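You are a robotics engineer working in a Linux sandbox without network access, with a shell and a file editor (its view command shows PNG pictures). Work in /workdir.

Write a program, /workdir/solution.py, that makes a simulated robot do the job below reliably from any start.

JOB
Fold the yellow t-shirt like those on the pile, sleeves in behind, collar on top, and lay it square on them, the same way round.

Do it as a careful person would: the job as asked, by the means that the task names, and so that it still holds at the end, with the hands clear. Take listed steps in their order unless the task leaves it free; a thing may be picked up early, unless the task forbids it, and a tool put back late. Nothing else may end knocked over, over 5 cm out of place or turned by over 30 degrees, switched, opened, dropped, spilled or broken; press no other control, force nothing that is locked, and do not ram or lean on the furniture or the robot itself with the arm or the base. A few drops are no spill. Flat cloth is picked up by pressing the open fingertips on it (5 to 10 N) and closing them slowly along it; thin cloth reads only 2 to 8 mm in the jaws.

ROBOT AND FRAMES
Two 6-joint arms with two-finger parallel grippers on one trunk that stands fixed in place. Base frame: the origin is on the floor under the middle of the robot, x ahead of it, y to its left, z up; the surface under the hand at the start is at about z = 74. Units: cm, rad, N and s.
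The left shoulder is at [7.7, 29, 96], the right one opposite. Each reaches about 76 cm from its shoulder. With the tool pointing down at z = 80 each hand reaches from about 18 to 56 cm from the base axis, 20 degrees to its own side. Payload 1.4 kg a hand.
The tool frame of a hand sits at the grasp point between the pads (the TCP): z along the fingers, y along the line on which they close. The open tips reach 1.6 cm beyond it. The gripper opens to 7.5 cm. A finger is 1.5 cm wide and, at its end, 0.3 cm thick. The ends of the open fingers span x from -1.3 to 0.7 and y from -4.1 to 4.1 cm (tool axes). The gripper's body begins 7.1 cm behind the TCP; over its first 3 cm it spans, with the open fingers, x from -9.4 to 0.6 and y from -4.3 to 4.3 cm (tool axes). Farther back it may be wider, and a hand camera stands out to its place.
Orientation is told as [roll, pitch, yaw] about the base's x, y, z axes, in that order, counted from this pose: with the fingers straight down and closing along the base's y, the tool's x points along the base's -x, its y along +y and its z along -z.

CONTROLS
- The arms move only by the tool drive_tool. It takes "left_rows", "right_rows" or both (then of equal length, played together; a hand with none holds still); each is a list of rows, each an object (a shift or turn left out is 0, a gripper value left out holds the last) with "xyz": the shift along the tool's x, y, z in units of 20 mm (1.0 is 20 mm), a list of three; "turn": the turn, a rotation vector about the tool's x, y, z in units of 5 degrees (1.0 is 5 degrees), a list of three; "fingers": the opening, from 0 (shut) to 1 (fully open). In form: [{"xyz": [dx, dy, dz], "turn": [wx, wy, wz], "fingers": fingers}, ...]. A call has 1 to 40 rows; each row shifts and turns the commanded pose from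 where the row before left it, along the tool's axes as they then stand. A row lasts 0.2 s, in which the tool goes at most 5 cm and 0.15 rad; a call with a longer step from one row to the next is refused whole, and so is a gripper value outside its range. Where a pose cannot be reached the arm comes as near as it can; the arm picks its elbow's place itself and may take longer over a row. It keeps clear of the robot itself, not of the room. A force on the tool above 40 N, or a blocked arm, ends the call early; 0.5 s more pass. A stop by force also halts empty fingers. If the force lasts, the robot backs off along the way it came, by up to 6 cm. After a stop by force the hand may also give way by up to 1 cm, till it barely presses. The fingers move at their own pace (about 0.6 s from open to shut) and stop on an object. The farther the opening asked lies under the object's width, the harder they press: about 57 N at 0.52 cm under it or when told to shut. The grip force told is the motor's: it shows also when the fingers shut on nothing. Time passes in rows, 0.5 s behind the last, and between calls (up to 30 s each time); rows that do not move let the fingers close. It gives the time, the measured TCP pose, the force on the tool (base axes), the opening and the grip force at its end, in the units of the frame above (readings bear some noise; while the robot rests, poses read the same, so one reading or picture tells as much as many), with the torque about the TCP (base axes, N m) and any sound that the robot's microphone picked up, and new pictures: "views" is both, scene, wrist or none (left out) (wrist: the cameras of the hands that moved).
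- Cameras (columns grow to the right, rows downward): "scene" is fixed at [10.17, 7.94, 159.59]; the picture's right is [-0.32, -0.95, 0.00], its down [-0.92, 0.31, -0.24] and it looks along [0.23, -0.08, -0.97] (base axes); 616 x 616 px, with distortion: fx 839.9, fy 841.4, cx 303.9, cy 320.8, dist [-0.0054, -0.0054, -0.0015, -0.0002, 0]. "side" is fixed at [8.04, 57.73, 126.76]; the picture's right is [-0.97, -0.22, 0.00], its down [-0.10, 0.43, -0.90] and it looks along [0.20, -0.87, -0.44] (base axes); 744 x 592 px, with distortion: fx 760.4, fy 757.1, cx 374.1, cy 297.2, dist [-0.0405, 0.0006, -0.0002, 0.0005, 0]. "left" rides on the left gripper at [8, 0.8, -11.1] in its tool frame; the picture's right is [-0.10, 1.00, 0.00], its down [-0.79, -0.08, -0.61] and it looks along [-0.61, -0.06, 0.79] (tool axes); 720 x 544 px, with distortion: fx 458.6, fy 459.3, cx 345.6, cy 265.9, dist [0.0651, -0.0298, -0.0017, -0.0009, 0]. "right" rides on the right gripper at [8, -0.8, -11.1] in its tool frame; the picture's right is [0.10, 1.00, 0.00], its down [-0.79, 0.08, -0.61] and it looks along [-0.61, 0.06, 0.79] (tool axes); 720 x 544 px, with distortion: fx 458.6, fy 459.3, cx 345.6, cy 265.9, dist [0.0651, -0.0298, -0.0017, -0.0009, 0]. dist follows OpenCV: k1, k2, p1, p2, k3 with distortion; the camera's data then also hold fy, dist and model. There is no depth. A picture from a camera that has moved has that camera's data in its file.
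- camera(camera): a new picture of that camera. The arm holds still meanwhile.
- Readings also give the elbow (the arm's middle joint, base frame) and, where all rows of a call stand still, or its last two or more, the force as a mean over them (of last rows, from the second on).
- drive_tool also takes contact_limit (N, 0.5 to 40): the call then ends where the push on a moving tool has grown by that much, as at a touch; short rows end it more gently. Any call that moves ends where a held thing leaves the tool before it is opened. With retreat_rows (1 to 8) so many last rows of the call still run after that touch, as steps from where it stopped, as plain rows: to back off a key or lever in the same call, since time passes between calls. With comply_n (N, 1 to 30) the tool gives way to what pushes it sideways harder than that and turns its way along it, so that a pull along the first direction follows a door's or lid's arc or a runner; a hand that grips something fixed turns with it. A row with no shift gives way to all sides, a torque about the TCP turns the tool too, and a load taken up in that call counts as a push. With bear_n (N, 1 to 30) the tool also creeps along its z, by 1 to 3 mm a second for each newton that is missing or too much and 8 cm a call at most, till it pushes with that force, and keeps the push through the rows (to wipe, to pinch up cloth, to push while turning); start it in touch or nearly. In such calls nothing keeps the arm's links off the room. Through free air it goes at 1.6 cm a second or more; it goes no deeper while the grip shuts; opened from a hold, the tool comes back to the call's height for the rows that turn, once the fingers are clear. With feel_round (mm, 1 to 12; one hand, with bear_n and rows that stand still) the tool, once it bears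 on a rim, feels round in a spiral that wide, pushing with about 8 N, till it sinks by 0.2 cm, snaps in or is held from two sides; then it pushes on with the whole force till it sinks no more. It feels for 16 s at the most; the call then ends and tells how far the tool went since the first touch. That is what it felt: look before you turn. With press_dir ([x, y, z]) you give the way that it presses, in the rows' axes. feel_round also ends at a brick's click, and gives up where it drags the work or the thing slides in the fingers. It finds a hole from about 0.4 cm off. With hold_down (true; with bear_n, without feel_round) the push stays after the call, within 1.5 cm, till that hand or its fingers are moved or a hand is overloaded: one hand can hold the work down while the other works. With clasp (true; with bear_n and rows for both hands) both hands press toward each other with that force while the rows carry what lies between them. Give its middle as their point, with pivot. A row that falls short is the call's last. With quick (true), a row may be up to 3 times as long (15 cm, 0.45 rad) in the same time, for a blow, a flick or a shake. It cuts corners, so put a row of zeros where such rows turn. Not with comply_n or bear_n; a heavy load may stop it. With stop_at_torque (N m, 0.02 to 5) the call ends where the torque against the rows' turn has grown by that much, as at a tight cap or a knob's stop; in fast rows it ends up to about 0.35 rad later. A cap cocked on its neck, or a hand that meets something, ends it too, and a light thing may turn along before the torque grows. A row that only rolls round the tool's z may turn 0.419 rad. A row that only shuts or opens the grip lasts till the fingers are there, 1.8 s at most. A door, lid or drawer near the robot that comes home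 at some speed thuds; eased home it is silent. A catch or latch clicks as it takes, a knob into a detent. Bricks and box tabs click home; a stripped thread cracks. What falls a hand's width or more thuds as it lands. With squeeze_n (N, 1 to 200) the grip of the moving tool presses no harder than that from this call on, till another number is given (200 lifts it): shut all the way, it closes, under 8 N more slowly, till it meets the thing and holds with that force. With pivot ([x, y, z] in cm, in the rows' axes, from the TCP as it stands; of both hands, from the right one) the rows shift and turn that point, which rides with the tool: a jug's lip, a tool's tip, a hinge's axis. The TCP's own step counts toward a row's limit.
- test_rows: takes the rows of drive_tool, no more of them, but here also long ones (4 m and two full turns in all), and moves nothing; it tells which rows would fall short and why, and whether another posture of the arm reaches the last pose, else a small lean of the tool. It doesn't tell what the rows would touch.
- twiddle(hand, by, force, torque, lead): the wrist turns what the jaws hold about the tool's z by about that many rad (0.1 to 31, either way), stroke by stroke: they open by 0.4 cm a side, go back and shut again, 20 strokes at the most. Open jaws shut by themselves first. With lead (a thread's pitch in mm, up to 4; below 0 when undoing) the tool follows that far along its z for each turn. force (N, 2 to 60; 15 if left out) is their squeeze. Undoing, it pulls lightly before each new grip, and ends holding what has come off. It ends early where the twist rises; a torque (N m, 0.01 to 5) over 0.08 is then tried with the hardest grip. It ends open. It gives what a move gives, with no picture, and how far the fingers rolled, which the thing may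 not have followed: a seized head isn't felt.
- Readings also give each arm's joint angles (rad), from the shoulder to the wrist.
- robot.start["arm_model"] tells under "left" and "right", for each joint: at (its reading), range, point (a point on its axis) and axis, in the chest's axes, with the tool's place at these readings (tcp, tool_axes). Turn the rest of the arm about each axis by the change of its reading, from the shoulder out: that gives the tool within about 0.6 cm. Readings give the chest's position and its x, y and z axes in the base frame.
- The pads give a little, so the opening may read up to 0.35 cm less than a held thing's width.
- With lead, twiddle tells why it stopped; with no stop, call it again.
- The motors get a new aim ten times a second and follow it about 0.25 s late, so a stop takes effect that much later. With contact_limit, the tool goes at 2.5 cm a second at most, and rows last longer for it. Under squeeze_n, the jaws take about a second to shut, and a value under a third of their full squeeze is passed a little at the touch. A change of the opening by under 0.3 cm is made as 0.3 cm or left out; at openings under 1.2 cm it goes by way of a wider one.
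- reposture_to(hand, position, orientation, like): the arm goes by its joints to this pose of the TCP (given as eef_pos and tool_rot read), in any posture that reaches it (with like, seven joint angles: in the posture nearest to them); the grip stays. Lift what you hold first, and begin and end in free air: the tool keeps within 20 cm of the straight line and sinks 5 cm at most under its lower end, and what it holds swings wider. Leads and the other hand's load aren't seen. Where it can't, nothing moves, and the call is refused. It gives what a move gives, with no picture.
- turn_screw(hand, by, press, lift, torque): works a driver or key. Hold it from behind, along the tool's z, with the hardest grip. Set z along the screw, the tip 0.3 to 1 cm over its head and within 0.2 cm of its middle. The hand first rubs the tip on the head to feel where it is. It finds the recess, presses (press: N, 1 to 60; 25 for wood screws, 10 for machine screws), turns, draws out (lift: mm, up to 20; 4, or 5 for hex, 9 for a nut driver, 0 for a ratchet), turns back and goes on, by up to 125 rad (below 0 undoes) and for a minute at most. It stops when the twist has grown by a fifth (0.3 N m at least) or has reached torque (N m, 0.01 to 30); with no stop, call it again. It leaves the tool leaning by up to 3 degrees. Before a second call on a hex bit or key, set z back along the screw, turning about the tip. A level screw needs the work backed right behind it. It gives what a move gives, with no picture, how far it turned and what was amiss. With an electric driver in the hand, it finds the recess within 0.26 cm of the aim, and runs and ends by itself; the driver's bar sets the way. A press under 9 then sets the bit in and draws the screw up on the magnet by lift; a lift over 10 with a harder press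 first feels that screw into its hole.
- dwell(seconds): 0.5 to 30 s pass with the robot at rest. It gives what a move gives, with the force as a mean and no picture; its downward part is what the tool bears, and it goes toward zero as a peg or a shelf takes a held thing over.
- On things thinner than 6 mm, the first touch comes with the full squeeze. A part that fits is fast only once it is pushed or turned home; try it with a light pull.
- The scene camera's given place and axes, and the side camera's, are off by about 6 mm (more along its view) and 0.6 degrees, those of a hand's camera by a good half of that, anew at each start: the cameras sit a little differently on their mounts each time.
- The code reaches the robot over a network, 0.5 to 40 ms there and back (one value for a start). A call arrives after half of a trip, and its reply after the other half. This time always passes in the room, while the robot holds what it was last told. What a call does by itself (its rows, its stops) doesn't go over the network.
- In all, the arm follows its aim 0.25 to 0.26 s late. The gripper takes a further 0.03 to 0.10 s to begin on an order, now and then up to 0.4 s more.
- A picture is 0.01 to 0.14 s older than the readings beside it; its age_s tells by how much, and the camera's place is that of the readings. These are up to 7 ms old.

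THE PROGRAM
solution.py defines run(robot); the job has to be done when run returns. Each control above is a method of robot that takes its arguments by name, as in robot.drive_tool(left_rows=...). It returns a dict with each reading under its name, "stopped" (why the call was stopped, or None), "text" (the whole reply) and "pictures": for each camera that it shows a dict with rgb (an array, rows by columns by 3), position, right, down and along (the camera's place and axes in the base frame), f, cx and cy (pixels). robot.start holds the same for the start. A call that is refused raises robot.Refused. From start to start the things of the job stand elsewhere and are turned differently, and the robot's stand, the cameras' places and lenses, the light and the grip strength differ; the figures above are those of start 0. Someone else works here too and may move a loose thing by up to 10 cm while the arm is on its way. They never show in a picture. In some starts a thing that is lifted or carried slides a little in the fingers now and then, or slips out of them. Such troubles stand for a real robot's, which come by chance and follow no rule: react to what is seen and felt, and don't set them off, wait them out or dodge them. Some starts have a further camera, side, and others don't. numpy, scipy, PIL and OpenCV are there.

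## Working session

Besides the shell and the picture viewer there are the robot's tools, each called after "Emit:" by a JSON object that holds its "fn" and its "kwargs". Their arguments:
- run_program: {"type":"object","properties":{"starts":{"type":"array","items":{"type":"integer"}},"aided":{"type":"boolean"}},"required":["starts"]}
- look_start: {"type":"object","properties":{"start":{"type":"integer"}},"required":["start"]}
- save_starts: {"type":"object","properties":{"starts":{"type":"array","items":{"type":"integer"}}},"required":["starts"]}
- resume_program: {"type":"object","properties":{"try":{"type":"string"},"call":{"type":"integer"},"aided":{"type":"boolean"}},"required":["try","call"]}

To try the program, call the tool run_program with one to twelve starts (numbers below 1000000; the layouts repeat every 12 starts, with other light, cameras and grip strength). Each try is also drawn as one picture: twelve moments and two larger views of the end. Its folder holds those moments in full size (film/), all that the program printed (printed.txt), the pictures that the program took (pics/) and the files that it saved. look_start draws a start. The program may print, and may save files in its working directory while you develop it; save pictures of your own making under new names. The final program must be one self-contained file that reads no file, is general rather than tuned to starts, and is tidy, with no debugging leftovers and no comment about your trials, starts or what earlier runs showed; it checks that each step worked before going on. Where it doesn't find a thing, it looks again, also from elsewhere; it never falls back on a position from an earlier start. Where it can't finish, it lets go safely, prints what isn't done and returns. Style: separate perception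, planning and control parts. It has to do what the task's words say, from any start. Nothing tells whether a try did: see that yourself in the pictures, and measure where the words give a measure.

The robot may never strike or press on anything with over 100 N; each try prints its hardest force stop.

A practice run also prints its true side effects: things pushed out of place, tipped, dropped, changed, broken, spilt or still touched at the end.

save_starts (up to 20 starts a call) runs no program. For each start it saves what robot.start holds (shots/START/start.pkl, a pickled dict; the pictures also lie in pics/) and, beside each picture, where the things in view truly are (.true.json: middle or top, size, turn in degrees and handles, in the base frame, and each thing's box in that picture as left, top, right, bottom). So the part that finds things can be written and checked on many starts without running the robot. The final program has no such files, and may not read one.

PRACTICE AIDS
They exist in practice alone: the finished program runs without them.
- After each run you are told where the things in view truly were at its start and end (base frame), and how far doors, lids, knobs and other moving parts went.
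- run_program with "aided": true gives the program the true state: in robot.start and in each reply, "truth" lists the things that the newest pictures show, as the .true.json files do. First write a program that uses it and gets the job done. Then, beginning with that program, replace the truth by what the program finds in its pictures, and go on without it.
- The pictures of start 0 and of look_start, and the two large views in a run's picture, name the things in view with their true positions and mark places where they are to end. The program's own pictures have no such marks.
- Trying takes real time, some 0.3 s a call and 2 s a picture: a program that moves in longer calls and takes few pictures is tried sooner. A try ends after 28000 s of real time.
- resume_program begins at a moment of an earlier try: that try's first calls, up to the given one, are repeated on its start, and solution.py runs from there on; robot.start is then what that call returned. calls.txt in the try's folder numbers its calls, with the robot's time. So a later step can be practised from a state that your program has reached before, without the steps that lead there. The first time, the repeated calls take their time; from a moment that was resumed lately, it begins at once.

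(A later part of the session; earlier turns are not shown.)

```bash
cd /workdir && cat src/c3_pile.py src/d_motion.py
```

```text
# ======================================================================================
# Perception: folded shirts
# ======================================================================================

@dataclass
class Packet(Frame):
    """The rectangle round a folded shirt, headed from its middle to its collar; height is that of its outline."""
    size: np.ndarray
    height: float
    filled: float = 1.0      # the share of the rectangle that the cloth covers
    stray: float = 0.0       # how far cloth sticks out of it

    @classmethod
    def around(cls, top, turn):
        """The tightest rectangle round the cloth, headed about that way."""
        def box(angle):
            frame = Frame(top.centre, angle)
            edge = frame.to_local(top.edge)
            low, high = np.percentile(edge, [3, 97], axis=0)
            return cls(frame.to_table((low + high) / 2), angle, high - low, top.height,
                       top.area / np.prod(high - low), np.maximum(edge - high, low - edge).max())
        return max(map(box, turn + np.radians(np.arange(-45, 45))), key=lambda packet: packet.filled)

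    def corners(self, margin=0.0):
        return self.to_table((self.size / 2 + margin) * np.array([(1, 1), (1, -1), (-1, -1), (-1, 1)]))


def find_patch(views, colour, height, allowed):
    """Roughly where most views show that colour, among the allowed cells of the room; None where they do not."""
    grid, votes = Room.GRID, 0
    for view in views:
        steep = unit(view.position - above(grid.points(), height))[..., 2] > 0.4
        votes = votes + (ndimage.binary_opening(view.from_above(grid, height)[0] == colour) & steep & allowed)
    patch = largest_part(votes > 0.25 * votes.max())
    return grid.place(np.argwhere(patch).mean(0)) if grid.area(patch) > 30 else None


def top_of_stack(views, colour, near):
    """The top view of a folded shirt at an unknown height: that at which views from several sides agree."""
    coarse = Grid.around(near, 22, 0.3)

    def discord(height):
        classes = np.array([view.from_above(coarse, height)[0] for view in views])
        cloth, bare = (classes == colour).any(0), ((classes != colour) & (classes > UNKNOWN)).any(0)
        return (cloth & bare).sum() / (cloth.sum() + 1)

    heights = np.arange(1.0, 14.0, 0.5)
    top = TopView(Grid.around(near, 24, 0.15), heights[np.argmin([discord(height) for height in heights])], colour)
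    for view in views:
        top.add(view)
    return top.finish()


def collar_evidence(top, packet):
    """How much darker than the rest the seams make the place where that packet would have its collar."""
    local = packet.to_local(top.points)
    inner = top.grid.read(top.depth, top.points) > 1.0
    neck = length(local - [packet.size[0] / 2 - 1, 0]) < 5.5
    seams = np.minimum(top.grid.read(top.pattern, top.points), 0) ** 2
    return seams[inner & neck].mean() / (seams[inner & ~neck].mean() + 1e-6)


def pile_in(top):
    """The pile's top shirt, headed to its collar."""
    square = Packet.around(top, 0.0)
    return max((Packet.around(top, square.turn + quarter * np.pi / 2) for quarter in range(4)),
               key=lambda packet: collar_evidence(top, packet))


# ======================================================================================
# Planning: arm motions
# ======================================================================================

@dataclass
class Goal:
    """Where the fingertips are to go. The tool's axes are given, or left to the planner."""
    tip: np.ndarray
    axes: np.ndarray = None
    yaw: float = None        # yaw and lean are wished for, where axes is not given
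    lean: np.ndarray = None
    fingers: float = None


@dataclass
class Pinch:
    """A hold on the cloth's edge: one finger stands on the cloth at place, the other sweeps the edge toward it."""
    place: np.ndarray
    outward: np.ndarray
    opening: float = 3.8
    height: float = 0.3
    strictness: float = 10.0     # the cost of closing askew to outward
    twist: float = 0.0           # how far the wrist will have to turn while it holds

    @property
    def middle(self):
        return self.place + self.outward * self.opening / 2


class MotionPlanner:
    """Chooses the tool's orientation along given fingertip paths, clear of joint stops, robot and room."""

    PLINTH = np.array([16.6, 44.0, 88.0])     # front, side and top of the beam that bears the arms
    NODE_SPACING = 6.0
    ROW_TURN = 0.135
    POSTURES = np.radians(np.array([(yaw, out, across) for yaw in range(-105, 106, 15)
                                    for out in range(-36, 101, 8) for across in (-28, -14, 0, 14, 28)], float))

    PINCHES = np.radians(np.array([(side + skew, lean) for side in (-90, 90) for skew in range(-60, 61, 10)
                                   for lean in range(-60, 61, 6)], float))
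    CAMERA = np.array([8.0, 0.0, -12.7])      # from the fingertips, in tool axes
    SIGHT = np.array([-0.37, 0.0, 0.93])      # through the middle of the picture's free half

    def __init__(self, arms, room):
        self.arms, self.room = arms, room
        steps = (self.POSTURES[:, None] - self.POSTURES[None]).astype(np.float32)
        self.change = (steps ** 2).sum(-1)
        self.caution = 0.0       # cm added to the margins, where the robot refuses a path

    def strain(self, hand, joints, spare, reserve):
        """How far (about cm) an arm comes too near its joints' stops and its full reach."""
        gaps = 20 * (self.arms[hand].joint_room(joints) - 0.07), spare - reserve
        return sum(np.maximum(self.caution - gap, 0) for gap in gaps)

    def violation(self, hand, tip, axes, reserve=0.8):
        """How far (about cm) poses go beyond what is safe; 0 where they are fine.

        The robot judges its own limits by the joints as read; the room meets the arm where it truly is."""
        arm, radius = self.arms[hand], ArmModel.RADII[ArmModel.HAND]
        joints, spare = arm.solve(tip - arm.offset, axes)
        balls = arm.balls(joints - arm.errors)[..., ArmModel.HAND, :]
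        body = arm.balls(joints)[..., ArmModel.BODY, :] + arm.offset
        beyond = np.abs(balls) - self.PLINTH
        beyond[..., 0] = balls[..., 0] - self.PLINTH[0]
        plinth = box_distance(beyond) - radius
        column = np.hypot(arm.distance(balls), np.maximum(balls[..., 2] - 108, 0)) - radius
        pole = length(balls[..., :2]) - radius
        ground = body[..., 2] - ArmModel.RADII[ArmModel.BODY] - self.room.height(body)
        gaps = plinth.min(-1) - 2.0, column.min(-1) - 10.0, pole.min(-1) - 8.0
        return (self.strain(hand, joints - arm.errors, spare, reserve) + np.maximum(2.0 - ground.min(-1), 0)
                + sum(np.maximum(self.caution - gap, 0) for gap in gaps) + np.maximum(1.0 - self.room.off_pile(tip), 0))

    def crowding(self, balls, other_balls):
        """Like violation, for the gap between the arms, for every pair of poses; a wide gap is liked best."""
        radii, gap = ArmModel.RADII + 1.3 * (ArmModel.BALLS[:, 0] < 6), np.inf
        for mine, others in zip(balls, other_balls):
            gaps = cdist(mine.reshape(-1, 3), others.reshape(-1, 3)).reshape(mine.shape[:-1] + (-1, len(radii)))
            gap = np.minimum(gap, (gaps - radii - radii[:, None, None]).min((-1, -3)) - self.caution)
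        return np.maximum(3.5 - gap, 0) + 0.004 * np.clip(9.5 - gap, 0, 6) ** 2

    def balls(self, hand, tip, axes):
        """The arm's balls: first where they truly are, then where the robot takes them to be."""
        arm = self.arms[hand]
        joints = arm.solve(tip - arm.offset, axes)[0]
        return np.array([arm.balls(joints) + arm.offset, arm.balls(joints - arm.errors)])

    def posture_of(self, hand, tip, axes):
        bearing = self.arms[hand].bearing(tip)
        yaw, lean = yaw_and_lean(axes)
        return np.array([wrap(yaw - bearing), lean @ direction(bearing), lean @ left_of(direction(bearing))])

    def axes_of(self, hand, tip, postures):
        bearing = self.arms[hand].bearing(tip)
        out = direction(bearing)
        return tool_axes(bearing + postures[..., 0], postures[..., 1:2] * out + postures[..., 2:3] * left_of(out))

    def viewpoint(self, hand, target, distance, posture, other_pose):
        """A safe pose, near that posture, from which the hand's camera sees target beside the fingers."""
        axes = self.axes_of(hand, target, self.POSTURES)
        stretch = np.array([0.8, 1.0, 1.25, 1.55])[:, None]
        tips = target - axes @ self.CAMERA - distance * stretch[..., None] * (axes @ self.SIGHT)
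        axes = np.broadcast_to(axes, tips.shape + (3,))
        cost = ((self.POSTURES - posture) ** 2 @ [0.4, 1, 1] + 2 * (stretch - 1) ** 2
                + 5 * np.maximum(TABLE_Z + TRAVEL - tips[..., 2], 0)
                + 5 * self.violation(hand, tips, axes)
                + 5 * self.crowding(self.balls(hand, tips, axes), self.balls(OTHER[hand], *other_pose))[..., 0])
        best = np.unravel_index(cost.argmin(), cost.shape)
        return Goal(tips[best], axes[best], fingers=1.0)

    def pinch_postures(self, hand, pinch):
        """Axes with both fingertips level, and how awkward each is."""
        turn, lean = self.PINCHES.T
        yaw = turn + heading(pinch.outward)
        roll = wrap(yaw - self.arms[hand].bearing(pinch.middle))
        cost = (0.04 * roll ** 2 + 0.04 * (roll + pinch.twist) ** 2 + 4 * np.maximum(np.abs(roll + pinch.twist) - 1.8, 0) ** 2
                + lean ** 2 + pinch.strictness * np.cos(turn) ** 2)
        return tool_axes(yaw, lean[:, None] * direction(yaw)), cost

    def pinch_options(self, hand, pinch):
        """The best axes for a pinch, their cost and their balls."""
        tip = above(pinch.middle, pinch.height)
        axes, cost = self.pinch_postures(hand, pinch)
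        balls = self.balls(hand, tip, axes)
        fingers = self.room.off_pile(balls[0, :, ArmModel.FINGERS]) - ArmModel.RADII[ArmModel.FINGERS]
        cost += 5 * (self.violation(hand, tip, axes, reserve=2.0) + np.maximum(1.0 - fingers.min(-1), 0))
        order = cost.argsort()[:80]
        return axes[order], cost[order], balls[:, order]

    def pinch_axes(self, pinches):
        """Tool axes for pinches (hand: Pinch) that are made together, and the cost of that choice."""
        options = {hand: self.pinch_options(hand, pinch) for hand, pinch in pinches.items()}
        if len(options) == 1:
            (hand, (axes, cost, _)), = options.items()
            return {hand: axes[0]}, cost[0]
        (left, left_cost, left_balls), (right, right_cost, right_balls) = (options[hand] for hand in HANDS)
        cost = left_cost[:, None] + right_cost + 5 * self.crowding(left_balls, right_balls)
        i, j = np.unravel_index(cost.argmin(), cost.shape)
        return {"left": left[i], "right": right[j]}, cost[i, j]

    def orient(self, hand, nodes, other_balls):
        """Axes for each node, by dynamic programming over a grid of postures."""
        options, back, total = [], [], np.zeros(1)
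        for i, node in enumerate(nodes):
            if node.axes is None:
                postures = self.POSTURES
                axes = self.axes_of(hand, node.tip, postures)
                cost = postures ** 2 @ [0.05, 0.25, 0.5]
                if node.yaw is not None:
                    cost += 0.8 * wrap(postures[:, 0] + self.arms[hand].bearing(node.tip) - node.yaw) ** 2
                if node.lean is not None:
                    cost += 2.0 * ((axes[:, :2, 2] - unit(node.lean) * math.sin(length(node.lean))) ** 2).sum(-1)
                alone = self.violation(hand, node.tip, axes)
                cost += 5 * alone
                if other_balls is not None:
                    near = alone < alone.min() + 1.0
                    cost[near] += 5 * self.crowding(self.balls(hand, node.tip, axes[near]), other_balls[:, i])[:, 0]
                    cost[~near] += 50
            else:
                postures, axes, cost = self.posture_of(hand, node.tip, node.axes)[None], node.axes[None], 0.0
            if options:
                before = options[-1][0]
                change = self.change if len(before) == len(postures) > 1 else \
                    ((postures[:, None] - before[None]) ** 2).sum(-1)
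                through = 4 * change + total.astype(np.float32)
                back.append(through.argmin(1))
                total = through.min(1) + cost
            options.append((postures, axes))
        picks = [int(total.argmin())]
        for step in reversed(back):
            picks.append(step[picks[-1]])
        return np.array([axes[pick] for (_, axes), pick in zip(options, reversed(picks))])

    def worst(self, paths):
        """The worst violation along both arms' paths (hand: tips, axes), which run in step."""
        crowding = np.diagonal(self.crowding(*(self.balls(hand, *paths[hand]) for hand in HANDS)))
        violation = crowding + sum(self.violation(hand, *paths[hand]) for hand in HANDS)
        easing = violation <= np.minimum.accumulate(violation) + 0.05      # the way out of a tight spot
        return violation[~easing].max(initial=violation[-1])

    def plan(self, poses, goals, speed):
        """Tracks from poses (hand: tip, axes) through goals (hand: list of Goal), both hands in step.

        A track holds a tip, axes and fingers for each row. Returns the tracks and the worst violation."""
        nodes, ends = {hand: [Goal(*poses[hand])] for hand in goals}, []
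        for leg in zip(*goals.values()):
            count = max(length(goal.tip - nodes[hand][-1].tip) for hand, goal in zip(goals, leg))
            count = max(1, math.ceil(count / (self.NODE_SPACING - self.caution)))
            for hand, goal in zip(goals, leg):
                last = nodes[hand][-1]
                steady = last.axes is not None and goal.axes is not None and np.abs(last.axes - goal.axes).max() < 0.1
                nodes[hand] += [Goal(last.tip + (goal.tip - last.tip) * i / count, goal.axes if steady else None,
                                     goal.yaw, goal.lean) for i in range(1, count)] + [goal]
            ends.append(len(nodes[hand]) - 1)

        def still(count):
            return {hand: [np.repeat(part[None], count, 0) for part in poses[hand]] for hand in HANDS if hand not in goals}

        paths = still(ends[-1] + 1)
        for hand in list(goals) * len(goals):
            if hand not in paths or self.worst(paths) > 0.05:
                other = self.balls(OTHER[hand], *paths[OTHER[hand]]) if OTHER[hand] in paths else None
                paths[hand] = np.array([node.tip for node in nodes[hand]], float), self.orient(hand, nodes[hand], other)
        tracks = self.timed({hand: paths[hand] for hand in goals}, goals, ends, speed)
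        rows = {hand: [np.array(part) for part in zip(poses[hand], *(row[:2] for row in track))]
                for hand, track in tracks.items()}
        return tracks, self.worst({**still(len(tracks[hand]) + 1), **rows})

    def timed(self, paths, goals, ends, speed):
        """Cuts paths into rows of at most speed cm, with a row's end at each goal."""
        turns = {hand: rotation_vector(np.swapaxes(axes[:-1], 1, 2) @ axes[1:]) for hand, (_, axes) in paths.items()}
        spans = np.max([np.maximum(length(np.diff(tips, axis=0)) / speed, length(turns[hand]) / self.ROW_TURN)
                        for hand, (tips, _) in paths.items()], 0)
        clock = np.r_[0, np.cumsum(spans + 1e-6)]
        tracks = {hand: [] for hand in paths}
        for leg, (first, last) in enumerate(zip([0] + ends, ends)):
            moments = np.linspace(clock[first], clock[last], math.ceil(clock[last] - clock[first]) + 1)[1:]
            for place in np.interp(moments, clock, np.arange(len(clock))):
                node = min(int(place), last - 1)
                part = place - node
                for hand, (tips, axes) in paths.items():
                    tracks[hand].append((tips[node] * (1 - part) + tips[node + 1] * part,
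                                         axes[node] @ rotation(turns[hand][node] * part), goals[hand][leg].fingers))
        return tracks
```

```bash
cd /workdir && cat src/e_tasks.py src/f_control.py
```

```text
# ======================================================================================
# Planning: where to take the shirt
# ======================================================================================

FLAP_LINE = 8.7      # the shirt's sides are folded in this far from its middle
AWKWARD = 5.0        # pinches that cost more are not tried


def tip_pinch(top, toward):
    """A pinch of the cloth's farthest point that way."""
    tip = top.outline[(top.outline @ toward).argmax()]
    outward = unit(tip - top.points[length(top.points - tip) < 3.5].mean(0))
    return Pinch(tip - 3.2 * outward, outward, 4.2, 1.0, strictness=3.0)


def edge_at(top, point, outward):
    """Where a line through point leaves the cloth."""
    line = point + np.arange(-5, 5, 0.1)[:, None] * outward
    inside = top.grid.sample(top.depth, line) > 0
    return line[np.flatnonzero(inside)[-1]] if inside.any() else point


def corner_near(top, point, outward):
    """The point of the outline near that one which stands out farthest."""
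    away = length(top.outline - point)
    near = away < max(5.0, away.min() + 1)
    return top.outline[near][(top.outline[near] @ outward - 0.15 * away[near]).argmax()]


@dataclass
class Spot:
    """A place to pinch on an edge or at a corner, in the frame of the shirt; the pinch takes in so deep a bite."""
    point: tuple
    outward: tuple
    find: callable = edge_at
    bite: float = 2.2
    strictness: float = 3.0

    def on(self, side):
        return replace(self, point=np.multiply(self.point, (1, side)), outward=unit(self.outward) * (1, side))

    def pair(self):
        return self.on(1), self.on(-1)

    @property
    def held(self):
        return self.point - self.bite * self.outward

    def pinch(self, top, place, **options):
        """The pinch on the cloth as it is seen; place tells where points of the shirt lie on the table."""
        outward = unit(place(self.point - 0.5 * self.outward) - place(self.point - 1.5 * self.outward))
        edge = self.find(top, place(self.point), outward)
        return Pinch(edge - self.bite * outward, outward, self.bite + 1.3, strictness=self.strictness, **options)


SHOULDER = Spot((15.2, 10.8), (0.91, 0.42), strictness=2.0)
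HEM_CORNER = Spot(Shirt.HEM, (-1, 1), corner_near)
CUFF_CORNER = Spot(Shirt.CUFF, (0.16, 1), corner_near)
SLEEVE = Spot((6.0, 21.0), (0, 1), corner_near, 2.0, 6.0)
SIDE_AT_HEM = Spot((-17.0, 14.1), (0, 1), edge_at, 2.0, 6.0)
STRIP_HEM = Spot((-19.0, FLAP_LINE), (-0.82, 0.57), corner_near, 2.8, 6.0)
PACKET_END = Spot((17.3, 6.2), (1, 0), edge_at, 4.0, 10.0)


@dataclass
class Grasp:
    """Pinches (hand: Pinch) that are made together."""
    pinches: dict
    cost: float = 0.0

    @property
    def gap(self):
        return length(self.pinches["left"].place - self.pinches["right"].place) if len(self.pinches) > 1 else 0.0

    @property
    def frame(self):
        """From between the hands, headed so that the left one is on the left."""
        places = [self.pinches[hand].place for hand in HANDS if hand in self.pinches]
        return Frame(np.mean(places, 0), wrap(heading(places[0] - places[-1]) - np.pi / 2))


def cheapest(options):
    return min(options, key=lambda option: option.cost, default=Grasp({}, np.inf))


@dataclass
class Hang:
    """A way to hang the shirt by two spots, the left hand's first. The spots are told with the shirt face up."""
    name: str
    spots: tuple
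    detour: float        # the more lays have to follow it, the greater

    @classmethod
    def all(cls):
        """Hung by the shoulders and laid down, the shirt is ready for folding, if its front was toward the hands."""
        hangs = []
        for side in (1, -1):
            sideways = HEM_CORNER.on(side), CUFF_CORNER.on(side)
            hangs += [cls("shoulders", SHOULDER.pair()[::side], 0.0 if side > 0 else 7.0),
                      cls("hem", HEM_CORNER.pair()[::side], 2.0 if side > 0 else 7.0),
                      cls("side", sideways, 3.5), cls("side", sideways[::-1], 3.5)]
        return hangs

    @property
    def width(self):
        return length(self.spots[0].held - self.spots[1].held)

    def laid(self, points):
        """Where points of the shirt come to lie along the lane."""
        left, right = (spot.held for spot in self.spots)
        frame = Frame((left + right) / 2, heading(left - right) - np.pi / 2)
        return frame.to_local(points) * (np.sign(frame.to_local((0, 0))[0]), 1)

    def lay(self):
        cover = self.laid(Shirt.EDGE[::4])
        depth = cover[:, 0].max()
        following = (SHOULDER,) if self.detour else (SLEEVE, SIDE_AT_HEM, STRIP_HEM, PACKET_END)
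        pairs = [[(*self.laid(spot.point - 0.5 * spot.outward), heading(self.laid(spot.point) - self.laid(spot.held)))
                  for spot in each.pair()] for each in following]
        return Lay(((depth + 1, depth + 5), (depth + 5, depth + 3), (3, 4), (0, 1.2)), cover, [pairs], self.width + 7)


class Grasps:
    """Chooses pinches and the hands that make them."""

    def __init__(self, planner):
        self.planner = planner

    def rated(self, pinches, end_turn=None):
        """With end_turn, the pair of hands will turn to that heading while they hold."""
        grasp = Grasp(pinches)
        if end_turn is not None:
            twist = wrap(end_turn - grasp.frame.turn)
            grasp.pinches = {hand: replace(pinch, twist=twist) for hand, pinch in pinches.items()}
        grasp.cost = self.planner.pinch_axes(grasp.pinches)[1]
        return grasp

    def either_hand(self, pinch):
        return cheapest([self.rated({hand: pinch}) for hand in HANDS])

    def either_way(self, pinches, end_turn=None):
        return cheapest([self.rated(dict(zip(HANDS, pinches[::order])), end_turn) for order in (1, -1)])

    def tip(self, top, away_from, hand_costs):
        """One hand at a point of the bundle that lies far from that place."""
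        pinches = [tip_pinch(top, toward) for toward in direction(np.radians(np.arange(0, 360, 30)))]
        pinches.sort(key=lambda pinch: -length(pinch.place - away_from))
        options = []
        for pinch in pinches:
            shortfall = length(pinches[0].place - away_from) - length(pinch.place - away_from)
            for hand in HANDS:
                options.append(self.rated({hand: pinch}))
                options[-1].cost += hand_costs[hand] + 0.5 * shortfall
            if cheapest(options).cost < 2.0 + min(hand_costs.values()):
                break
        return cheapest(options)

    def ends(self, top, axis):
        return self.either_way([tip_pinch(top, -axis), tip_pinch(top, axis)], 0.0)

    def hangs(self, top, layout):
        """Each way to hang the shirt by spots that lie open, with its grasp."""
        face = layout.face(top)
        for hang in Hang.all():
            spots = [spot.on(face) for spot in hang.spots]
            if all(layout.exposed(spot.point) for spot in spots):
                grasp = self.rated({hand: spot.pinch(top, layout.place) for hand, spot in zip(HANDS, spots)}, 0.0)
                if grasp.cost < AWKWARD and abs(grasp.frame.turn) < 2.1:
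                    yield hang, grasp


# ======================================================================================
# Planning: where to lay the shirt
# ======================================================================================

@dataclass
class Lay:
    """A way to lay hanging cloth down along a lane, drawing it toward the lane's origin."""
    path: tuple          # of the hands: so far ahead, so high
    cover: np.ndarray    # points round where the cloth comes to lie
    sequels: list        # each lists pairs of pinches that may follow: so far ahead, so far left, closing along that heading
    widest: float = 0.0  # so far the hands may draw apart
    turns: tuple = tuple(range(-60, 61, 10))


def rectangle(near, far, half_width):
    return resample(np.array([(near, half_width), (far, half_width), (far, -half_width), (near, -half_width)]), 28)


BY_ONE_TIP = Lay(((44, 46), (3, 4), (0, 1.5)), rectangle(-3, 42, 10),
                 [[((-1, 0, 0), (39, 0, 0))], [((39, 0, 0), (-1, 0, 0))]], turns=tuple(range(-90, 91, 10)))
BY_BOTH_ENDS = Lay(((30, 36), (34, 29), (3, 4), (0, 1.2)), rectangle(-3, 28, 26), [[((24, 12, 0.6), (24, -12, -0.6))]], 50.0)


class Sites:
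    """Finds places where the shirt lies on bare table and the hands reach what they take next."""

    RADII = np.arange(12.0, 92.0, 2.0)
    CLOSINGS = np.radians(np.arange(0, 180, 15))
    HEIGHTS = np.arange(1.0, 54.0, 4.0)

    def __init__(self, planner):
        self.planner, self.room = planner, planner.room
        arm = planner.arms["left"]
        places = arm.base[:2] + self.RADII[:, None] * [1, 0]

        def least(tips, axes, cost, reserve=2.5):
            return (cost + 5 * planner.strain("left", *arm.solve(tips[..., None, :], axes), reserve)).min(-1)

        self.pinch_costs = np.array([least(above(places, 0.5), *planner.pinch_postures("left", Pinch(places[0], outward, 0)))
                                     for outward in direction(self.CLOSINGS)])
        leans = np.radians(np.arange(-30, 95, 5))
        axes = tool_axes(0 * leans, leans[:, None] * [1, 0])
        self.carry_costs = np.array([least(above(places, height), axes, 0.15 * leans ** 2, 1.5) for height in self.HEIGHTS])

    def reach_cost(self, hand, places, height=0.5, closing=None):
        """The cost of having a hand there, or of a pinch there that closes along that heading."""
        arm = self.planner.arms[hand]
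        if closing is None:
            table, row = self.carry_costs, np.full(places.shape[:-1], np.abs(self.HEIGHTS - height).argmin())
        else:
            table, row = self.pinch_costs, np.round((closing - arm.bearing(places)) / self.CLOSINGS[1]) % len(self.CLOSINGS)
        column = np.interp(arm.distance(places), self.RADII, np.arange(len(self.RADII)))
        return ndimage.map_coordinates(table, [row, column], order=1) + 2 * np.maximum(NEAREST + 1 - places[..., 0], 0)

    def crowding_cost(self, places):
        """Grows as one hand comes near the line along which the other arm reaches out."""
        aside = np.inf
        for hand in HANDS:
            ray, line = direction(self.planner.arms[hand].bearing(places[hand])), places[OTHER[hand]] - places[hand]
            across, beyond = -SIDE[hand] * (line * left_of(ray)).sum(-1), (line * ray).sum(-1)
            aside = np.minimum(aside, across + np.maximum(beyond, 0) / 2)
        return np.interp(aside, (-20, 2, 8, 18, 24), (20, 6, 1.8, 0.4, 0))

    def pair_cost(self, lanes, pair):
        """The cost of the left and the right hand's pinches in each lane."""
        places = {hand: lanes.to_table([pinch])[:, 0] for hand, pinch in zip(HANDS, pair)}
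        return self.crowding_cost(places) + sum(self.reach_cost(hand, places[hand], closing=lanes.turn[:, 0] + pinch[2])
                                                for hand, pinch in zip(HANDS, pair))

    def cover_cost(self, lanes, cover):
        points = lanes.to_table(np.vstack([cover, (cover[::4] + cover.mean(0)) / 2]))
        return (0.07 * np.maximum(2.0 - self.room.clearance(points), 0) ** 2
                + 0.5 * np.maximum(3.0 - self.room.off_pile(above(points, 0)), 0) ** 2).sum(-1)

    def lane(self, lay, hands, gap):
        """The best lane for that lay, and its cost."""
        origins = Grid((24, -30), (52, 50), 1.5).points().reshape(-1, 1, 2)
        lanes = Frame(np.tile(origins, (len(lay.turns), 1, 1)), np.repeat(np.radians(lay.turns), len(origins))[:, None])
        cost = (self.cover_cost(lanes, lay.cover) + 0.3 * lanes.turn[:, 0] ** 2
                + np.min([sum(self.pair_cost(lanes, pair) for pair in sequel) for sequel in lay.sequels], 0))
        for ahead, height in lay.path[:-2] + lay.path[-1:]:
            places = {hand: lanes.to_table([(ahead, SIDE[hand] * gap / 2)])[:, 0] for hand in hands}
            cost += sum(self.reach_cost(hand, places[hand], height) for hand in hands)
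            if len(hands) > 1:
                cost += 0.5 * self.crowding_cost(places)
        best = cost.argmin()
        return Frame(lanes.origin[best, 0], lanes.turn[best, 0]), cost[best]


# ======================================================================================
# Planning: the folds
# ======================================================================================

def next_flap(top, body):
    """The spot by which the next part that lies beyond the lines of the side folds is taken; None if there is none."""
    cloth = body.to_local(top.points)
    for side in (1, -1):
        beyond = cloth[side * cloth[:, 1] > FLAP_LINE + 2.0]
        sleeve, hem = beyond[beyond[:, 0] > -2], beyond[beyond[:, 0] < -13]
        if len(sleeve) * top.grid.step ** 2 > 12:
            return replace(SLEEVE.on(side), point=sleeve[(side * sleeve[:, 1]).argmax()])
        if len(hem) * top.grid.step ** 2 > 4:
            return SIDE_AT_HEM.on(side)
    return None


def flap_path(body, pinch):
    """Points on a half ellipse that take a pinched edge over the line of its side's fold."""
    start = body.to_local(pinch.place)
    side = np.sign(start[1])
    radius = max(abs(start[1]) - FLAP_LINE, 1.5)
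    angles = np.linspace(0, np.pi, 7)[1:]
    parts = (1 - np.cos(angles)) / 2
    way = start - parts[:, None] * (0, side * (2 * radius - 0.5))
    return above(body.to_table(way), 1 + parts + 0.6 * radius * np.sin(angles))


def halving_path(span):
    """Takes the hem over to the shoulders, so far behind."""
    return (-2, 5), (-7, 11), (1 - span / 2, 14.5), (8 - span, 11), (2 - span, 6), (-span, 3)


def raising_path(drop, height):
    """Stands a packet up on its fold, so far ahead of the hands, and lifts the fold to that height."""
    return [(drop * (1 - math.cos(angle)), 1 + drop * math.sin(angle)) for angle in (0.35, 0.75, 1.15, 1.57)] \
        + [(drop, drop + height)]


def lowering_path(drop, height):
    """Sets a hanging packet's fold down at that height, and lays the packet forward."""
    return [(1, drop + height - 0.5)] + [(drop * math.cos(angle), height + 0.5 + (drop - 1) * math.sin(angle))
                                         for angle in (1.2, 0.85)] + [(0.88 * drop, height + 7), (drop, height + 2.2)]


# ======================================================================================
# Control: the arms
# ======================================================================================

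class Arms:
    """Drives the two arms by fingertip poses and keeps track of what they were last told."""

    MAX_ROWS = 40

    def __init__(self, robot, planner, calibration):
        self.robot, self.planner, self.calibration = robot, planner, calibration
        self.reading = dict(robot.start)
        self.sent = {hand: self.read_pose(hand) for hand in HANDS}      # in the robot's own figures
        self.told = {}                                                  # the same, corrected
        self.recalibrate()

    def recalibrate(self, hands=HANDS):
        self.told.update({hand: self.calibration.true_pose(hand, *self.sent[hand]) for hand in hands})

    def read_pose(self, hand):
        """Fingertip position and tool axes as read."""
        axes = Rotation.from_euler("xyz", self.reading[hand + "_tool_rot"]).as_matrix() @ FINGERS_DOWN
        return np.array(self.reading[hand + "_eef_pos"]) + TIP * axes[:, 2], axes

    def pose(self, hand):
        return self.calibration.true_pose(hand, *self.read_pose(hand))

    def tip(self, hand):
        return self.pose(hand)[0]

    def opening(self, hand):
        return self.reading[hand + "_gripper_width"]

    def force(self, hand):
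        return np.array(self.reading[hand + "_wrist_force"])

    def rows(self, hand, track):
        """Rows that follow a track, and the pose that they end in as the robot counts."""
        tip, axes = self.sent[hand]
        rows = []
        for *pose, fingers in track:
            next_tip, next_axes = self.calibration.read_pose(hand, *pose)
            shift = axes.T @ ((next_tip - TIP * next_axes[:, 2]) - (tip - TIP * axes[:, 2]))
            rows.append({"xyz": (shift / 2).round(4).tolist(),
                         "turn": (rotation_vector(axes.T @ next_axes) / math.radians(5)).round(4).tolist()})
            if fingers is not None:
                rows[-1]["fingers"] = float(fingers)
            tip, axes = next_tip, next_axes
        return rows, (tip, axes)

    def play(self, tracks, **options):
        """Plays tracks (hand: a tip, axes and fingers for each row). Returns whether a touch ended them."""
        count = len(next(iter(tracks.values())))
        for first in range(0, count, self.MAX_ROWS):
            rows = {hand: self.rows(hand, track[first:first + self.MAX_ROWS]) for hand, track in tracks.items()}
            reply = self.robot.drive_tool(**{hand + "_rows": rows[hand][0] for hand in rows}, **options)
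            self.reading.update(reply)
            stopped = reply["stopped"] or next((text for key, text in reply.items() if "out of reach" in key), "")
            touched = "contact_limit" in options and "as much as was asked" in stopped
            for hand, (_, end) in rows.items():
                if touched:
                    (tip, axes), way = self.sent[hand], unit(end[0] - self.sent[hand][0])
                    self.sent[hand] = tip + way * (way @ (self.read_pose(hand)[0] - tip)), axes
                else:
                    self.sent[hand] = self.read_pose(hand) if stopped else self.without_drift(hand, *end)
                    if "bear_n" in options:
                        self.sent[hand][0][2] = self.read_pose(hand)[0][2]
            self.recalibrate(rows)
            trace(self, reply, rows)  # DEV
            if touched:
                return True
            if stopped:
                raise Trouble("a move ended early: " + str(stopped))
        return False

    def without_drift(self, hand, sent_tip, sent_axes):
        """In free air the tool rests near its command; what lies beyond that is an error in our books."""
        if length(self.force(hand)) > 6.0:
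            return sent_tip, sent_axes
        tip, axes = self.read_pose(hand)
        shift, turn = tip - sent_tip, rotation_vector(axes @ sent_axes.T)
        return (sent_tip + unit(shift) * max(0.0, length(shift) - 0.7),
                rotation(unit(turn) * max(0.0, length(turn) - 0.035)) @ sent_axes)

    def in_reach(self, tracks):
        count = len(next(iter(tracks.values())))
        picks = np.unique(np.linspace(count - 1, 0, self.MAX_ROWS).round().astype(int))
        rows = {hand + "_rows": self.rows(hand, [track[i] for i in picks])[0] for hand, track in tracks.items()}
        verdict = self.robot.test_rows(**rows)["text"]
        if "fall short" in verdict: log("  TEST", verdict[:200])  # DEV
        return "fall short" not in verdict

    def move(self, goals, speed=4.0, **options):
        """Moves through goals (hand: Goal or list of them) at so many cm a row; widens the margins where need be."""
        goals = {hand: list(way) if isinstance(way, (list, tuple)) else [way] for hand, way in goals.items()}
        for caution in (0.0, 1.2, 2.5):
            self.planner.caution = caution
            tracks, violation = self.planner.plan(self.told, goals, speed)
            self.planner.caution = 0.0
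            if violation > 0.15: log("  violation", round(violation, 2))  # DEV
            if violation < 1.6 + caution and self.in_reach(tracks):
                return self.play(tracks, **options)
        raise Trouble("no safe way for the arms")

    def shift(self, shifts, speed=2.0, fingers=None, **options):
        """Moves hands straight by shifts (hand: vector) without turning them."""
        count = max(1, math.ceil(max(length(np.asarray(shift, float)) for shift in shifts.values()) / speed))
        return self.play({hand: [(self.told[hand][0] + np.asarray(shift) * i / count, self.told[hand][1],
                                  fingers and fingers[hand])
                                 for i in range(1, count + 1)] for hand, shift in shifts.items()}, **options)

    def settle(self, hands):
        self.shift({hand: np.zeros(3) for hand in hands})

    def view(self, camera):
        reply = self.robot.camera(camera=camera)
        self.reading["truth"] = reply.get("truth", [])  # DEV
        return self.calibration.apply(View(camera, reply["pictures"][camera],
                                           self.read_pose(camera) if camera in HANDS else None))
```

```bash
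cd /workdir && cat src/g_skills.py src/h_job.py
```

```text
# ======================================================================================
# Control: looking
# ======================================================================================

class Eyes:
    """Moves the cameras to where they can see, and hands their views to perception."""

    AREA = Grid((8, -62), (92, 76), 0.15)
    STEEP = (0.0, -0.3, 0.0)
    FILL_POSTURES = (STEEP, (1.2, -0.1, 0.25), (-1.2, -0.1, -0.25), STEEP)
    SCAN = (((36, -36), (-0.5, -0.2, 0)), ((58, -12), (0, 0, 0)), ((36, 38), (0.5, -0.2, 0)), ((58, 24), (0, 0, 0)))
    CALIBRATION_POSTURES = ((-1.4, 0.0, 0.3, 42), (-0.7, 0.5, -0.3, 28), (0.0, -0.2, 0.0, 42),
                            (0.7, 0.5, 0.3, 28), (1.4, 0.0, -0.3, 42))

    def __init__(self, arms, room):
        self.arms, self.room, self.planner = arms, room, arms.planner

    def rise(self, hand):
        tip = self.arms.told[hand][0]
        return Goal(np.r_[tip[:2], max(tip[2], TABLE_Z + TRAVEL)], fingers=1.0)

    def park(self, hands=HANDS):
        """Takes hands aside, out of the scene camera's and each other's way."""
        goals = {hand: Goal(np.array([28.0, 44 * SIDE[hand], TABLE_Z + 26]), yaw=-0.6 * SIDE[hand]) for hand in hands}
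        goals = {hand: [self.rise(hand), goal] for hand, goal in goals.items()
                 if length(goal.tip - self.arms.told[hand][0]) > 2}
        if goals:
            self.arms.move(goals)

    def look(self, hand, target, distance=40.0, posture=STEEP):
        self.park([OTHER[hand]])
        goal = self.planner.viewpoint(hand, target, distance, posture, self.arms.told[OTHER[hand]])
        self.arms.move({hand: [self.rise(hand), goal]})
        self.arms.settle([hand])
        return self.arms.view(hand)

    def nearer_hand(self, point):
        return min(HANDS, key=lambda hand: self.planner.arms[hand].distance(point))

    def look_around(self, targets):
        """Views of targets (place, height, distance, posture) that can be had; they add to the map of the room."""
        views = []
        for place, height, distance, posture in targets:
            try:
                views.append(self.look(self.nearer_hand(place), above(place, height), distance, posture))
            except Trouble:
                log("  skipped a view")  # DEV
                continue
            self.room.add(views[-1])
        self.room.update()
        return views

    def scan_table(self):
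        return self.look_around((place, 0, 48, posture) for place, posture in self.SCAN)

    def survey(self, height=0.6):
        """The whole shirt from above."""
        self.park()
        top = TopView(self.AREA, height).add(self.arms.view("scene"))
        if self.AREA.area(top.shirt_mask()) < 20:
            for view in self.scan_table():
                top.add(view)
        for posture in self.FILL_POSTURES:
            spots = top.blind_spots()
            if not spots:
                break
            view = self.look(self.nearer_hand(spots[0]), above(spots[0], 0), posture=posture)
            shift, agreement = top.offset(view, spots[0], 14, 3.0)
            log("  fill", spots[0], shift, round(agreement, 2))  # DEV
            if agreement > 0.2:
                view.position = view.position + np.r_[shift, 0]
            top.add(view)
        top.finish()
        dump(self.arms, top)  # DEV
        return top

    def survey_stack(self, colour, near):
        """The top shirt of the pile from above."""
        views = self.look_around((near, 5, 48, posture) for posture in self.FILL_POSTURES[:3])
        if not views:
            raise Trouble("there is no view of the pile")
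        top = top_of_stack(views, colour, near)
        for posture in self.FILL_POSTURES[:2]:
            for view in self.look_around((spot, top.height, 42, posture) for spot in top.blind_spots()[:1]):
                top.add(view).finish()
        dump(self.arms, top)  # DEV
        return top

    def calibrate(self, centre):
        """Views the shirt from many sides, to learn the cameras' and the joints' errors and the table's extent."""
        self.park()
        views = [self.arms.view("scene")]
        for hand in HANDS:
            for *posture, distance in self.CALIBRATION_POSTURES:
                try:
                    views.append(self.look(hand, above(centre, 2), distance, posture))
                except Trouble:
                    log("  skipped a view")  # DEV
                    continue
        used = self.arms.calibration.fit(views, centre)
        log("  used", "".join(name[0] for name in used), {k: np.r_[np.degrees(e[:6]), e[6:9]] if len(e) > 6 else np.r_[np.degrees(e[:3]), e[3:]] for k, e in self.arms.calibration.errors.items()})  # DEV
        self.arms.recalibrate()
        self.room.seen[:] = False
        for view in views:
            self.room.add(view)
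        self.room.update()
        return views


# ======================================================================================
# Control: handling cloth
# ======================================================================================

class Hands:
    """Takes, carries and lays cloth."""

    HOVER = 4.5
    EMPTY = 0.06         # jaws that read less hold nothing
    FIRM = 0.14          # a hold that reads less would slip

    def __init__(self, arms, eyes):
        self.arms, self.eyes, self.planner = arms, eyes, arms.planner
        self.held = {}       # for each hand that holds cloth, its yaw against the heading of the lane
        self.gap = 0.0       # between the hands

    def aim(self, top, pinches):
        """Brings the hands over their pinches; returns the pinches as close views correct them."""
        axes, cost = self.planner.pinch_axes(pinches)
        log("  pinch", {h: (p.place, np.degrees(wrap(yaw_and_lean(axes[h])[0] - heading(p.outward) + np.pi / 2) % np.pi + np.pi / 2).round() % 180 - 90, np.degrees(yaw_and_lean(axes[h])[1]).round()) for h, p in pinches.items()}, round(cost, 2))  # DEV
        mark([p.place for p in pinches.values()])  # DEV
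        self.eyes.park([hand for hand in HANDS if hand not in pinches])
        self.arms.move({hand: [self.eyes.rise(hand), Goal(above(pinch.middle, TRAVEL), fingers=pinch.opening / JAW),
                               Goal(above(pinch.middle, pinch.height + self.HOVER), axes[hand])]
                        for hand, pinch in pinches.items()})
        self.arms.settle(pinches)
        corrected = {}
        for hand, pinch in pinches.items():
            shift, agreement = top.offset(self.arms.view(hand), pinch.place, 8, 2.5)
            log("  close", hand, shift, round(agreement, 2))  # DEV
            corrected[hand] = replace(pinch, place=pinch.place - shift * np.clip(4 * agreement - 0.8, 0, 0.9))
        return corrected

    def pinch(self, hand, pinch, press):
        """From just above the cloth: presses the open fingertips on it and closes them along it."""
        closing = unit(self.arms.told[hand][1][:2, 1])
        sweep = -closing * np.sign(closing @ pinch.outward) * pinch.opening / 2
        self.arms.shift({hand: above(pinch.place - sweep, pinch.height + 2.2) - self.arms.tip(hand)}, speed=0.8,
                        fingers={hand: pinch.opening / JAW})
        tip, axes = self.arms.told[hand]
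        wait = [(tip, axes, None)] * math.ceil(4 + (tip[2] - TABLE_Z) / 0.32)
        shut = [(tip + np.r_[sweep, 0] * part, axes, pinch.opening / JAW * (1 - part)) for part in np.linspace(0.2, 1, 5)]
        self.arms.play({hand: wait + shut}, bear_n=press, press_dir=(axes.T @ -UP).tolist())

    def take(self, top, grasp, least=FIRM):
        """Makes the grasp's pinches; one that takes too little is made again, deeper and harder."""
        if grasp.cost > 3 * AWKWARD:
            raise Trouble("no hold on the shirt is within reach")
        for hand, pinch in self.aim(top, grasp.pinches).items():
            self.held[hand] = yaw_and_lean(self.arms.told[hand][1])[0] - grasp.frame.turn
            for attempt in range(3):
                deeper = replace(pinch, place=pinch.place - 0.7 * attempt * pinch.outward, opening=pinch.opening + 0.9 * attempt)
                self.pinch(hand, deeper, 6.0 + 1.5 * attempt)
                if self.arms.opening(hand) >= least:
                    break
                log("  weak", hand, self.arms.opening(hand))  # DEV
                self.open([hand])
                self.arms.shift({hand: 2.5 * UP})
            else:
                self.release()
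                raise Missed("a pinch took no hold")
        self.gap = grasp.gap
        log("  HELD", [self.arms.opening(hand) for hand in self.held], round(self.gap, 1))  # DEV

    def move(self, goals, speed):
        self.arms.move(goals, speed)
        if min(self.arms.opening(hand) for hand in self.held) < self.EMPTY:
            raise Trouble("the shirt slipped out of the fingers")

    def carry(self, stations, speed=2.5):
        """Goes through stations (lane, so far ahead, so high), with the hands side by side across each lane."""
        def goal(hand, lane, ahead, height):
            return Goal(above(lane.to_table((ahead, SIDE[hand] * self.gap / 2)), height),
                        yaw=self.held[hand] + lane.turn if len(self.held) > 1 else None)
        self.move({hand: [goal(hand, *station) for station in stations] for hand in self.held}, speed)

    def follow(self, lane, path, speed=2.5):
        self.carry([(lane, *point) for point in path], speed)

    def stretch(self, widest):
        """Draws the hands apart till the cloth holds them back, then gives a little."""
        while True:
            line = self.arms.told["left"][0] - self.arms.told["right"][0]
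            shifts = {hand: 0.6 * SIDE[hand] * unit(line) for hand in HANDS}
            if length(line) > widest or length(line) - length(self.arms.tip("left") - self.arms.tip("right")) > 0.9 \
                    or any(self.planner.violation(hand, tip + shifts[hand], axes, 0.3) > 0.3
                           for hand, (tip, axes) in self.arms.told.items()):
                break
            self.arms.shift(shifts)
        log("  GAP", round(self.gap, 1), round(length(line), 1))  # DEV
        self.gap = length(line) - 1.2

    def lay(self, lay, start, lane):
        """Lifts the held cloth from the frame start, pulls it taut, lays it along the lane and lets go."""
        ahead, height = lay.path[0]
        far_end = Frame(lane.to_table((ahead, 0)), lane.turn)
        self.carry([(start.toward(far_end, part), 0, rise * height)
                    for part, rise in ((0, 0.15), (0.25, 0.55), (0.6, 0.9), (1, 1))], 3.5)
        if len(self.held) > 1:
            self.stretch(lay.widest)
        self.follow(lane, lay.path[1:], 3.0)
        self.release(away_from=lane.to_table(lay.cover.mean(0)))

    def open(self, hands):
        self.arms.shift({hand: np.zeros(3) for hand in hands},
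                        fingers={hand: max(2.5, self.arms.opening(hand)) / JAW for hand in hands})

    def release(self, hands=HANDS, away_from=None):
        """Lets go. The open fingers then sweep away from that place, which smooths the pinched edge."""
        hands = [hand for hand in hands if self.held.pop(hand, None) is not None]
        if not hands:
            return
        self.open(hands)
        goals = {}
        for hand in hands:
            tip, axes = self.arms.told[hand]
            end = tip + 0.4 * UP
            if away_from is not None:
                end[:2] += 3.5 * unit(tip[:2] - away_from)
                end[0] = max(end[0], min(tip[0], NEAREST))
            yaw, lean = yaw_and_lean(axes)
            goals[hand] = [Goal(end, yaw=yaw, lean=lean), Goal(end + 6 * UP, yaw=yaw)]
        self.arms.move(goals, 1.5)


# ======================================================================================
# The job
# ======================================================================================

class Job:
    """Each step looks at the shirt, checks the step before it, acts, and returns the step that comes next."""

    MAX_STEPS = 60

    def __init__(self, robot):
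        self.start, self.refused = robot.start, robot.Refused
        self.start = start_of(robot)  # DEV
        models = {hand: ArmModel(self.start, hand) for hand in HANDS}
        self.room = Room()
        planner = MotionPlanner(models, self.room)
        self.arms = Arms(robot, planner, Calibration(models))
        self.eyes = Eyes(self.arms, self.room)
        self.hands = Hands(self.arms, self.eyes)
        self.grasps, self.sites, self.recogniser = Grasps(planner), Sites(planner), Recogniser()
        self.lane = None         # of the last lay by one tip
        self.tip_lays = 0        # so many of these in a row
        self.hangs = []          # the names of the hangs since then
        self.flaps = 0           # so many side folds since the shirt lay flat
        self.expected = None     # how the last step was to leave the shirt

    def run(self):
        step, misses = self.get_bearings, 0
        step = restore(self) or step  # DEV
        for _ in range(self.MAX_STEPS):
            if checkpoint(self, step): return True  # DEV
            try:
                step, misses = step(), 0
            except (Trouble, self.refused) as trouble:
                log("  TROUBLE", trouble)  # DEV
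                misses = misses + 1 if isinstance(trouble, Missed) else 0
                if not 0 < misses < 3:
                    self.let_go()
                    step = self.spread if self.room.pile else self.get_bearings
            if step is None:
                return True
        return False

    def let_go(self):
        """After trouble: cloth that still hangs from a hand is laid on the table."""
        self.tip_lays = 0
        hanging = [hand for hand in self.hands.held if self.arms.opening(hand) > Hands.EMPTY
                   and self.arms.tip(hand)[2] > TABLE_Z + 10]
        with suppress(Trouble, self.refused):
            self.hands.release([hand for hand in HANDS if hand not in hanging[:1]])
            if hanging:
                self.eyes.park([OTHER[hanging[0]]])
                self.lay_by_one_tip(self.arms.tip(hanging[0])[:2])
        with suppress(Trouble, self.refused):
            self.hands.release()

    def get_bearings(self):
        views = [View(name, picture) for name, picture in self.start["pictures"].items()]
        for view in views:
            self.room.add(view)
        self.room.update()
        views = self.eyes.calibrate(self.eyes.survey(2.0).centre) + self.eyes.scan_table()
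        self.find_pile(find_patch(views, RED, 5.0, self.room.heights < TABLE_Z + Room.WALL))
        return self.spread

    def find_pile(self, near):
        if near is None:
            raise Trouble("the pile is not in sight")
        self.room.pile = pile_in(self.eyes.survey_stack(RED, near))
        self.room.update()
        log("  PILE", show(self.room.pile))  # DEV

    # Spreading the shirt out, face down with its collar toward the robot

    def spread(self):
        top = self.eyes.survey(0.6 if self.lane else 2.0)
        if top.area > 600 and len(self.hangs) < 6:
            layout = self.recogniser.layout(top)
            options = list(self.grasps.hangs(top, layout)) if layout.misfit < 1.15 else []
            log("  LAYOUT", show(layout), top.print_at, layout.face(top), [(h.name, h.detour, round(g.cost, 1)) for h, g in options])  # DEV
            if options:
                return self.hang(top, *min(options, key=lambda option: option[0].detour + 0.7 * option[1].cost
                                           + 2.5 * self.hangs[-2:].count(option[0].name)))
        if self.tip_lays >= 2:
            grasp = self.grasps.ends(top, self.lane.axis)
            log("  ENDS", round(grasp.gap, 1), round(grasp.cost, 1))  # DEV
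            if grasp.cost < AWKWARD and grasp.gap > (35.5 if self.tip_lays < 4 else 32):
                log("  LAY ends")  # DEV
                self.lay_by_both_hands(top, grasp, BY_BOTH_ENDS, 45)
                return self.spread
        hand_costs = {hand: self.sites.lane(BY_ONE_TIP, [hand], 0)[1] for hand in HANDS}
        grasp = self.grasps.tip(top, self.lane.origin if self.tip_lays else top.centre,
                                {hand: cost - min(hand_costs.values()) for hand, cost in hand_costs.items()})
        self.hands.take(top, grasp)
        self.lay_by_one_tip(grasp.frame.origin)
        return self.spread

    def lay_by_one_tip(self, place):
        """The point that hung lowest comes to lie at the lane's far end; it is mostly a corner."""
        self.lane, self.hands.gap = self.sites.lane(BY_ONE_TIP, self.hands.held, 0)[0], 0.0
        log("  LAY one tip", show(self.lane))  # DEV
        self.hands.lay(BY_ONE_TIP, Frame(place, 0.0), self.lane)
        self.tip_lays, self.hangs = self.tip_lays + 1, []

    def lay_by_both_hands(self, top, grasp, lay, width):
        lane, cost = self.sites.lane(lay, HANDS, width)
        log("  lane", show(lane), round(cost, 1))  # DEV
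        self.hands.take(top, grasp)
        self.hands.lay(lay, grasp.frame, lane)
        self.tip_lays = 0
        return lane

    def hang(self, top, hang, grasp):
        log("  LAY", hang.name, hang.detour)  # DEV
        lane = self.lay_by_both_hands(top, grasp, hang.lay(), hang.width)
        self.hangs.append(hang.name)
        if hang.detour:
            return self.spread
        self.expected = Layout(lane.to_table(hang.laid(np.zeros(2))), lane.turn + np.pi, np.zeros((0, 2)))
        return self.check_flat

    def check_flat(self):
        top = self.eyes.survey()
        body = self.expected.fitted(top, sleeves=False).fitted(top, sleeves=False)
        cloth = body.to_local(top.points)
        sleeves = [np.sum(side * cloth[:, 1] > Shirt.HEM[1] + 1) * top.grid.step ** 2 for side in (1, -1)]
        log("  FLAT", show(body), np.round(sleeves), top.print_at)  # DEV
        if body.misfit > 0.8 or min(sleeves) < 10 or top.print_at is not None:
            return self.spread
        self.expected, self.flaps = body, 0
        return self.fold_side(top)

    # Folding

    def fold_side(self, top=None):
        """Folds in a sleeve or the side at the hem."""
        top, body = top or self.eyes.survey(), self.expected
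        spot = next_flap(top, body)
        if spot is None:
            return self.fold_hem(top)
        if self.flaps >= 7:
            raise Trouble("the sides do not stay folded in")
        log("  FLAP", spot.point)  # DEV
        grasp = self.grasps.either_hand(spot.pinch(top, body.to_table))
        (hand, pinch), = grasp.pinches.items()
        self.hands.take(top, grasp)
        yaw = self.hands.held[hand] + grasp.frame.turn
        self.hands.move({hand: [Goal(tip, yaw=yaw, lean=0.6 * pinch.outward) for tip in flap_path(body, pinch)]}, 2.0)
        self.hands.release(away_from=pinch.place)
        self.flaps += 1
        return self.fold_side

    def fold_hem(self, top):
        strip = Packet.around(top, self.expected.turn)
        log("  STRIP", show(strip))  # DEV
        if np.abs(strip.size - [37.5, 2 * FLAP_LINE]).max() > 3.0 or strip.filled < 0.8:
            raise Trouble("the sides are not folded in neatly")
        corner = replace(STRIP_HEM, point=strip.size / 2 * (-1, 1))
        grasp = self.grasps.either_way([spot.pinch(top, strip.to_table, height=0.6) for spot in corner.pair()])
        self.hands.take(top, grasp)
        fold = strip.size[0] / 2 - self.room.pile.size[0] - 0.5
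        span = 2 * (fold - strip.to_local(grasp.frame.origin)[0]) - 1.0
        log("  HALVE", round(span, 1))  # DEV
        lane = Frame(grasp.frame.origin, strip.turn + np.pi)
        self.hands.follow(lane, halving_path(span))
        self.hands.release(away_from=lane.to_table((50, 0)))
        self.expected = strip
        return self.lay_on_pile

    def lay_on_pile(self):
        """Takes the packet by its open end and turns it over onto the pile."""
        self.find_pile(self.room.pile.origin)
        top = self.eyes.survey(1.5)
        packet, pile = Packet.around(top, self.expected.turn), self.room.pile
        log("  PACKET", show(packet))  # DEV
        if np.abs(packet.size - pile.size).max() > 3.5 or packet.filled < 0.75:
            raise Trouble("the shirt is not folded neatly")
        end = replace(PACKET_END, point=(packet.size[0] / 2 - 1.5, PACKET_END.point[1]))
        grasp = self.grasps.either_way([spot.pinch(top, packet.to_table, height=1.2) for spot in end.pair()], pile.turn)
        self.hands.take(top, grasp, least=0.45)
        held = packet.to_local(grasp.frame.origin) * (1, -1)
        drop, level = held[0] + packet.size[0] / 2 + 1.3, pile.height + 1.0
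        lane = Frame(pile.to_table(held - [drop - 1.0, 0]), pile.turn - wrap(grasp.frame.turn - packet.turn - np.pi))
        self.hands.follow(grasp.frame, raising_path(drop, level + 4))
        raised = Frame(grasp.frame.to_table((drop, 0)), grasp.frame.turn)
        self.hands.carry([(raised.toward(lane, part), 0, drop + level + 4) for part in (0.33, 0.67, 1)])
        self.hands.follow(lane, lowering_path(drop, level), 2.0)
        self.hands.release(away_from=lane.to_table((-30, 0)))
        return self.inspect

    def inspect(self):
        pile = self.room.pile
        top = self.eyes.survey_stack(YELLOW, pile.origin)
        packet = Packet.around(top, pile.turn)
        log("  FINAL", show(packet), pile.to_local(packet.origin), np.degrees(wrap(packet.turn - pile.turn)).round(1))  # DEV
        self.eyes.park()


def run(robot):
    if not Job(robot).run():
        print("The shirt is not folded and laid on the pile.")
```

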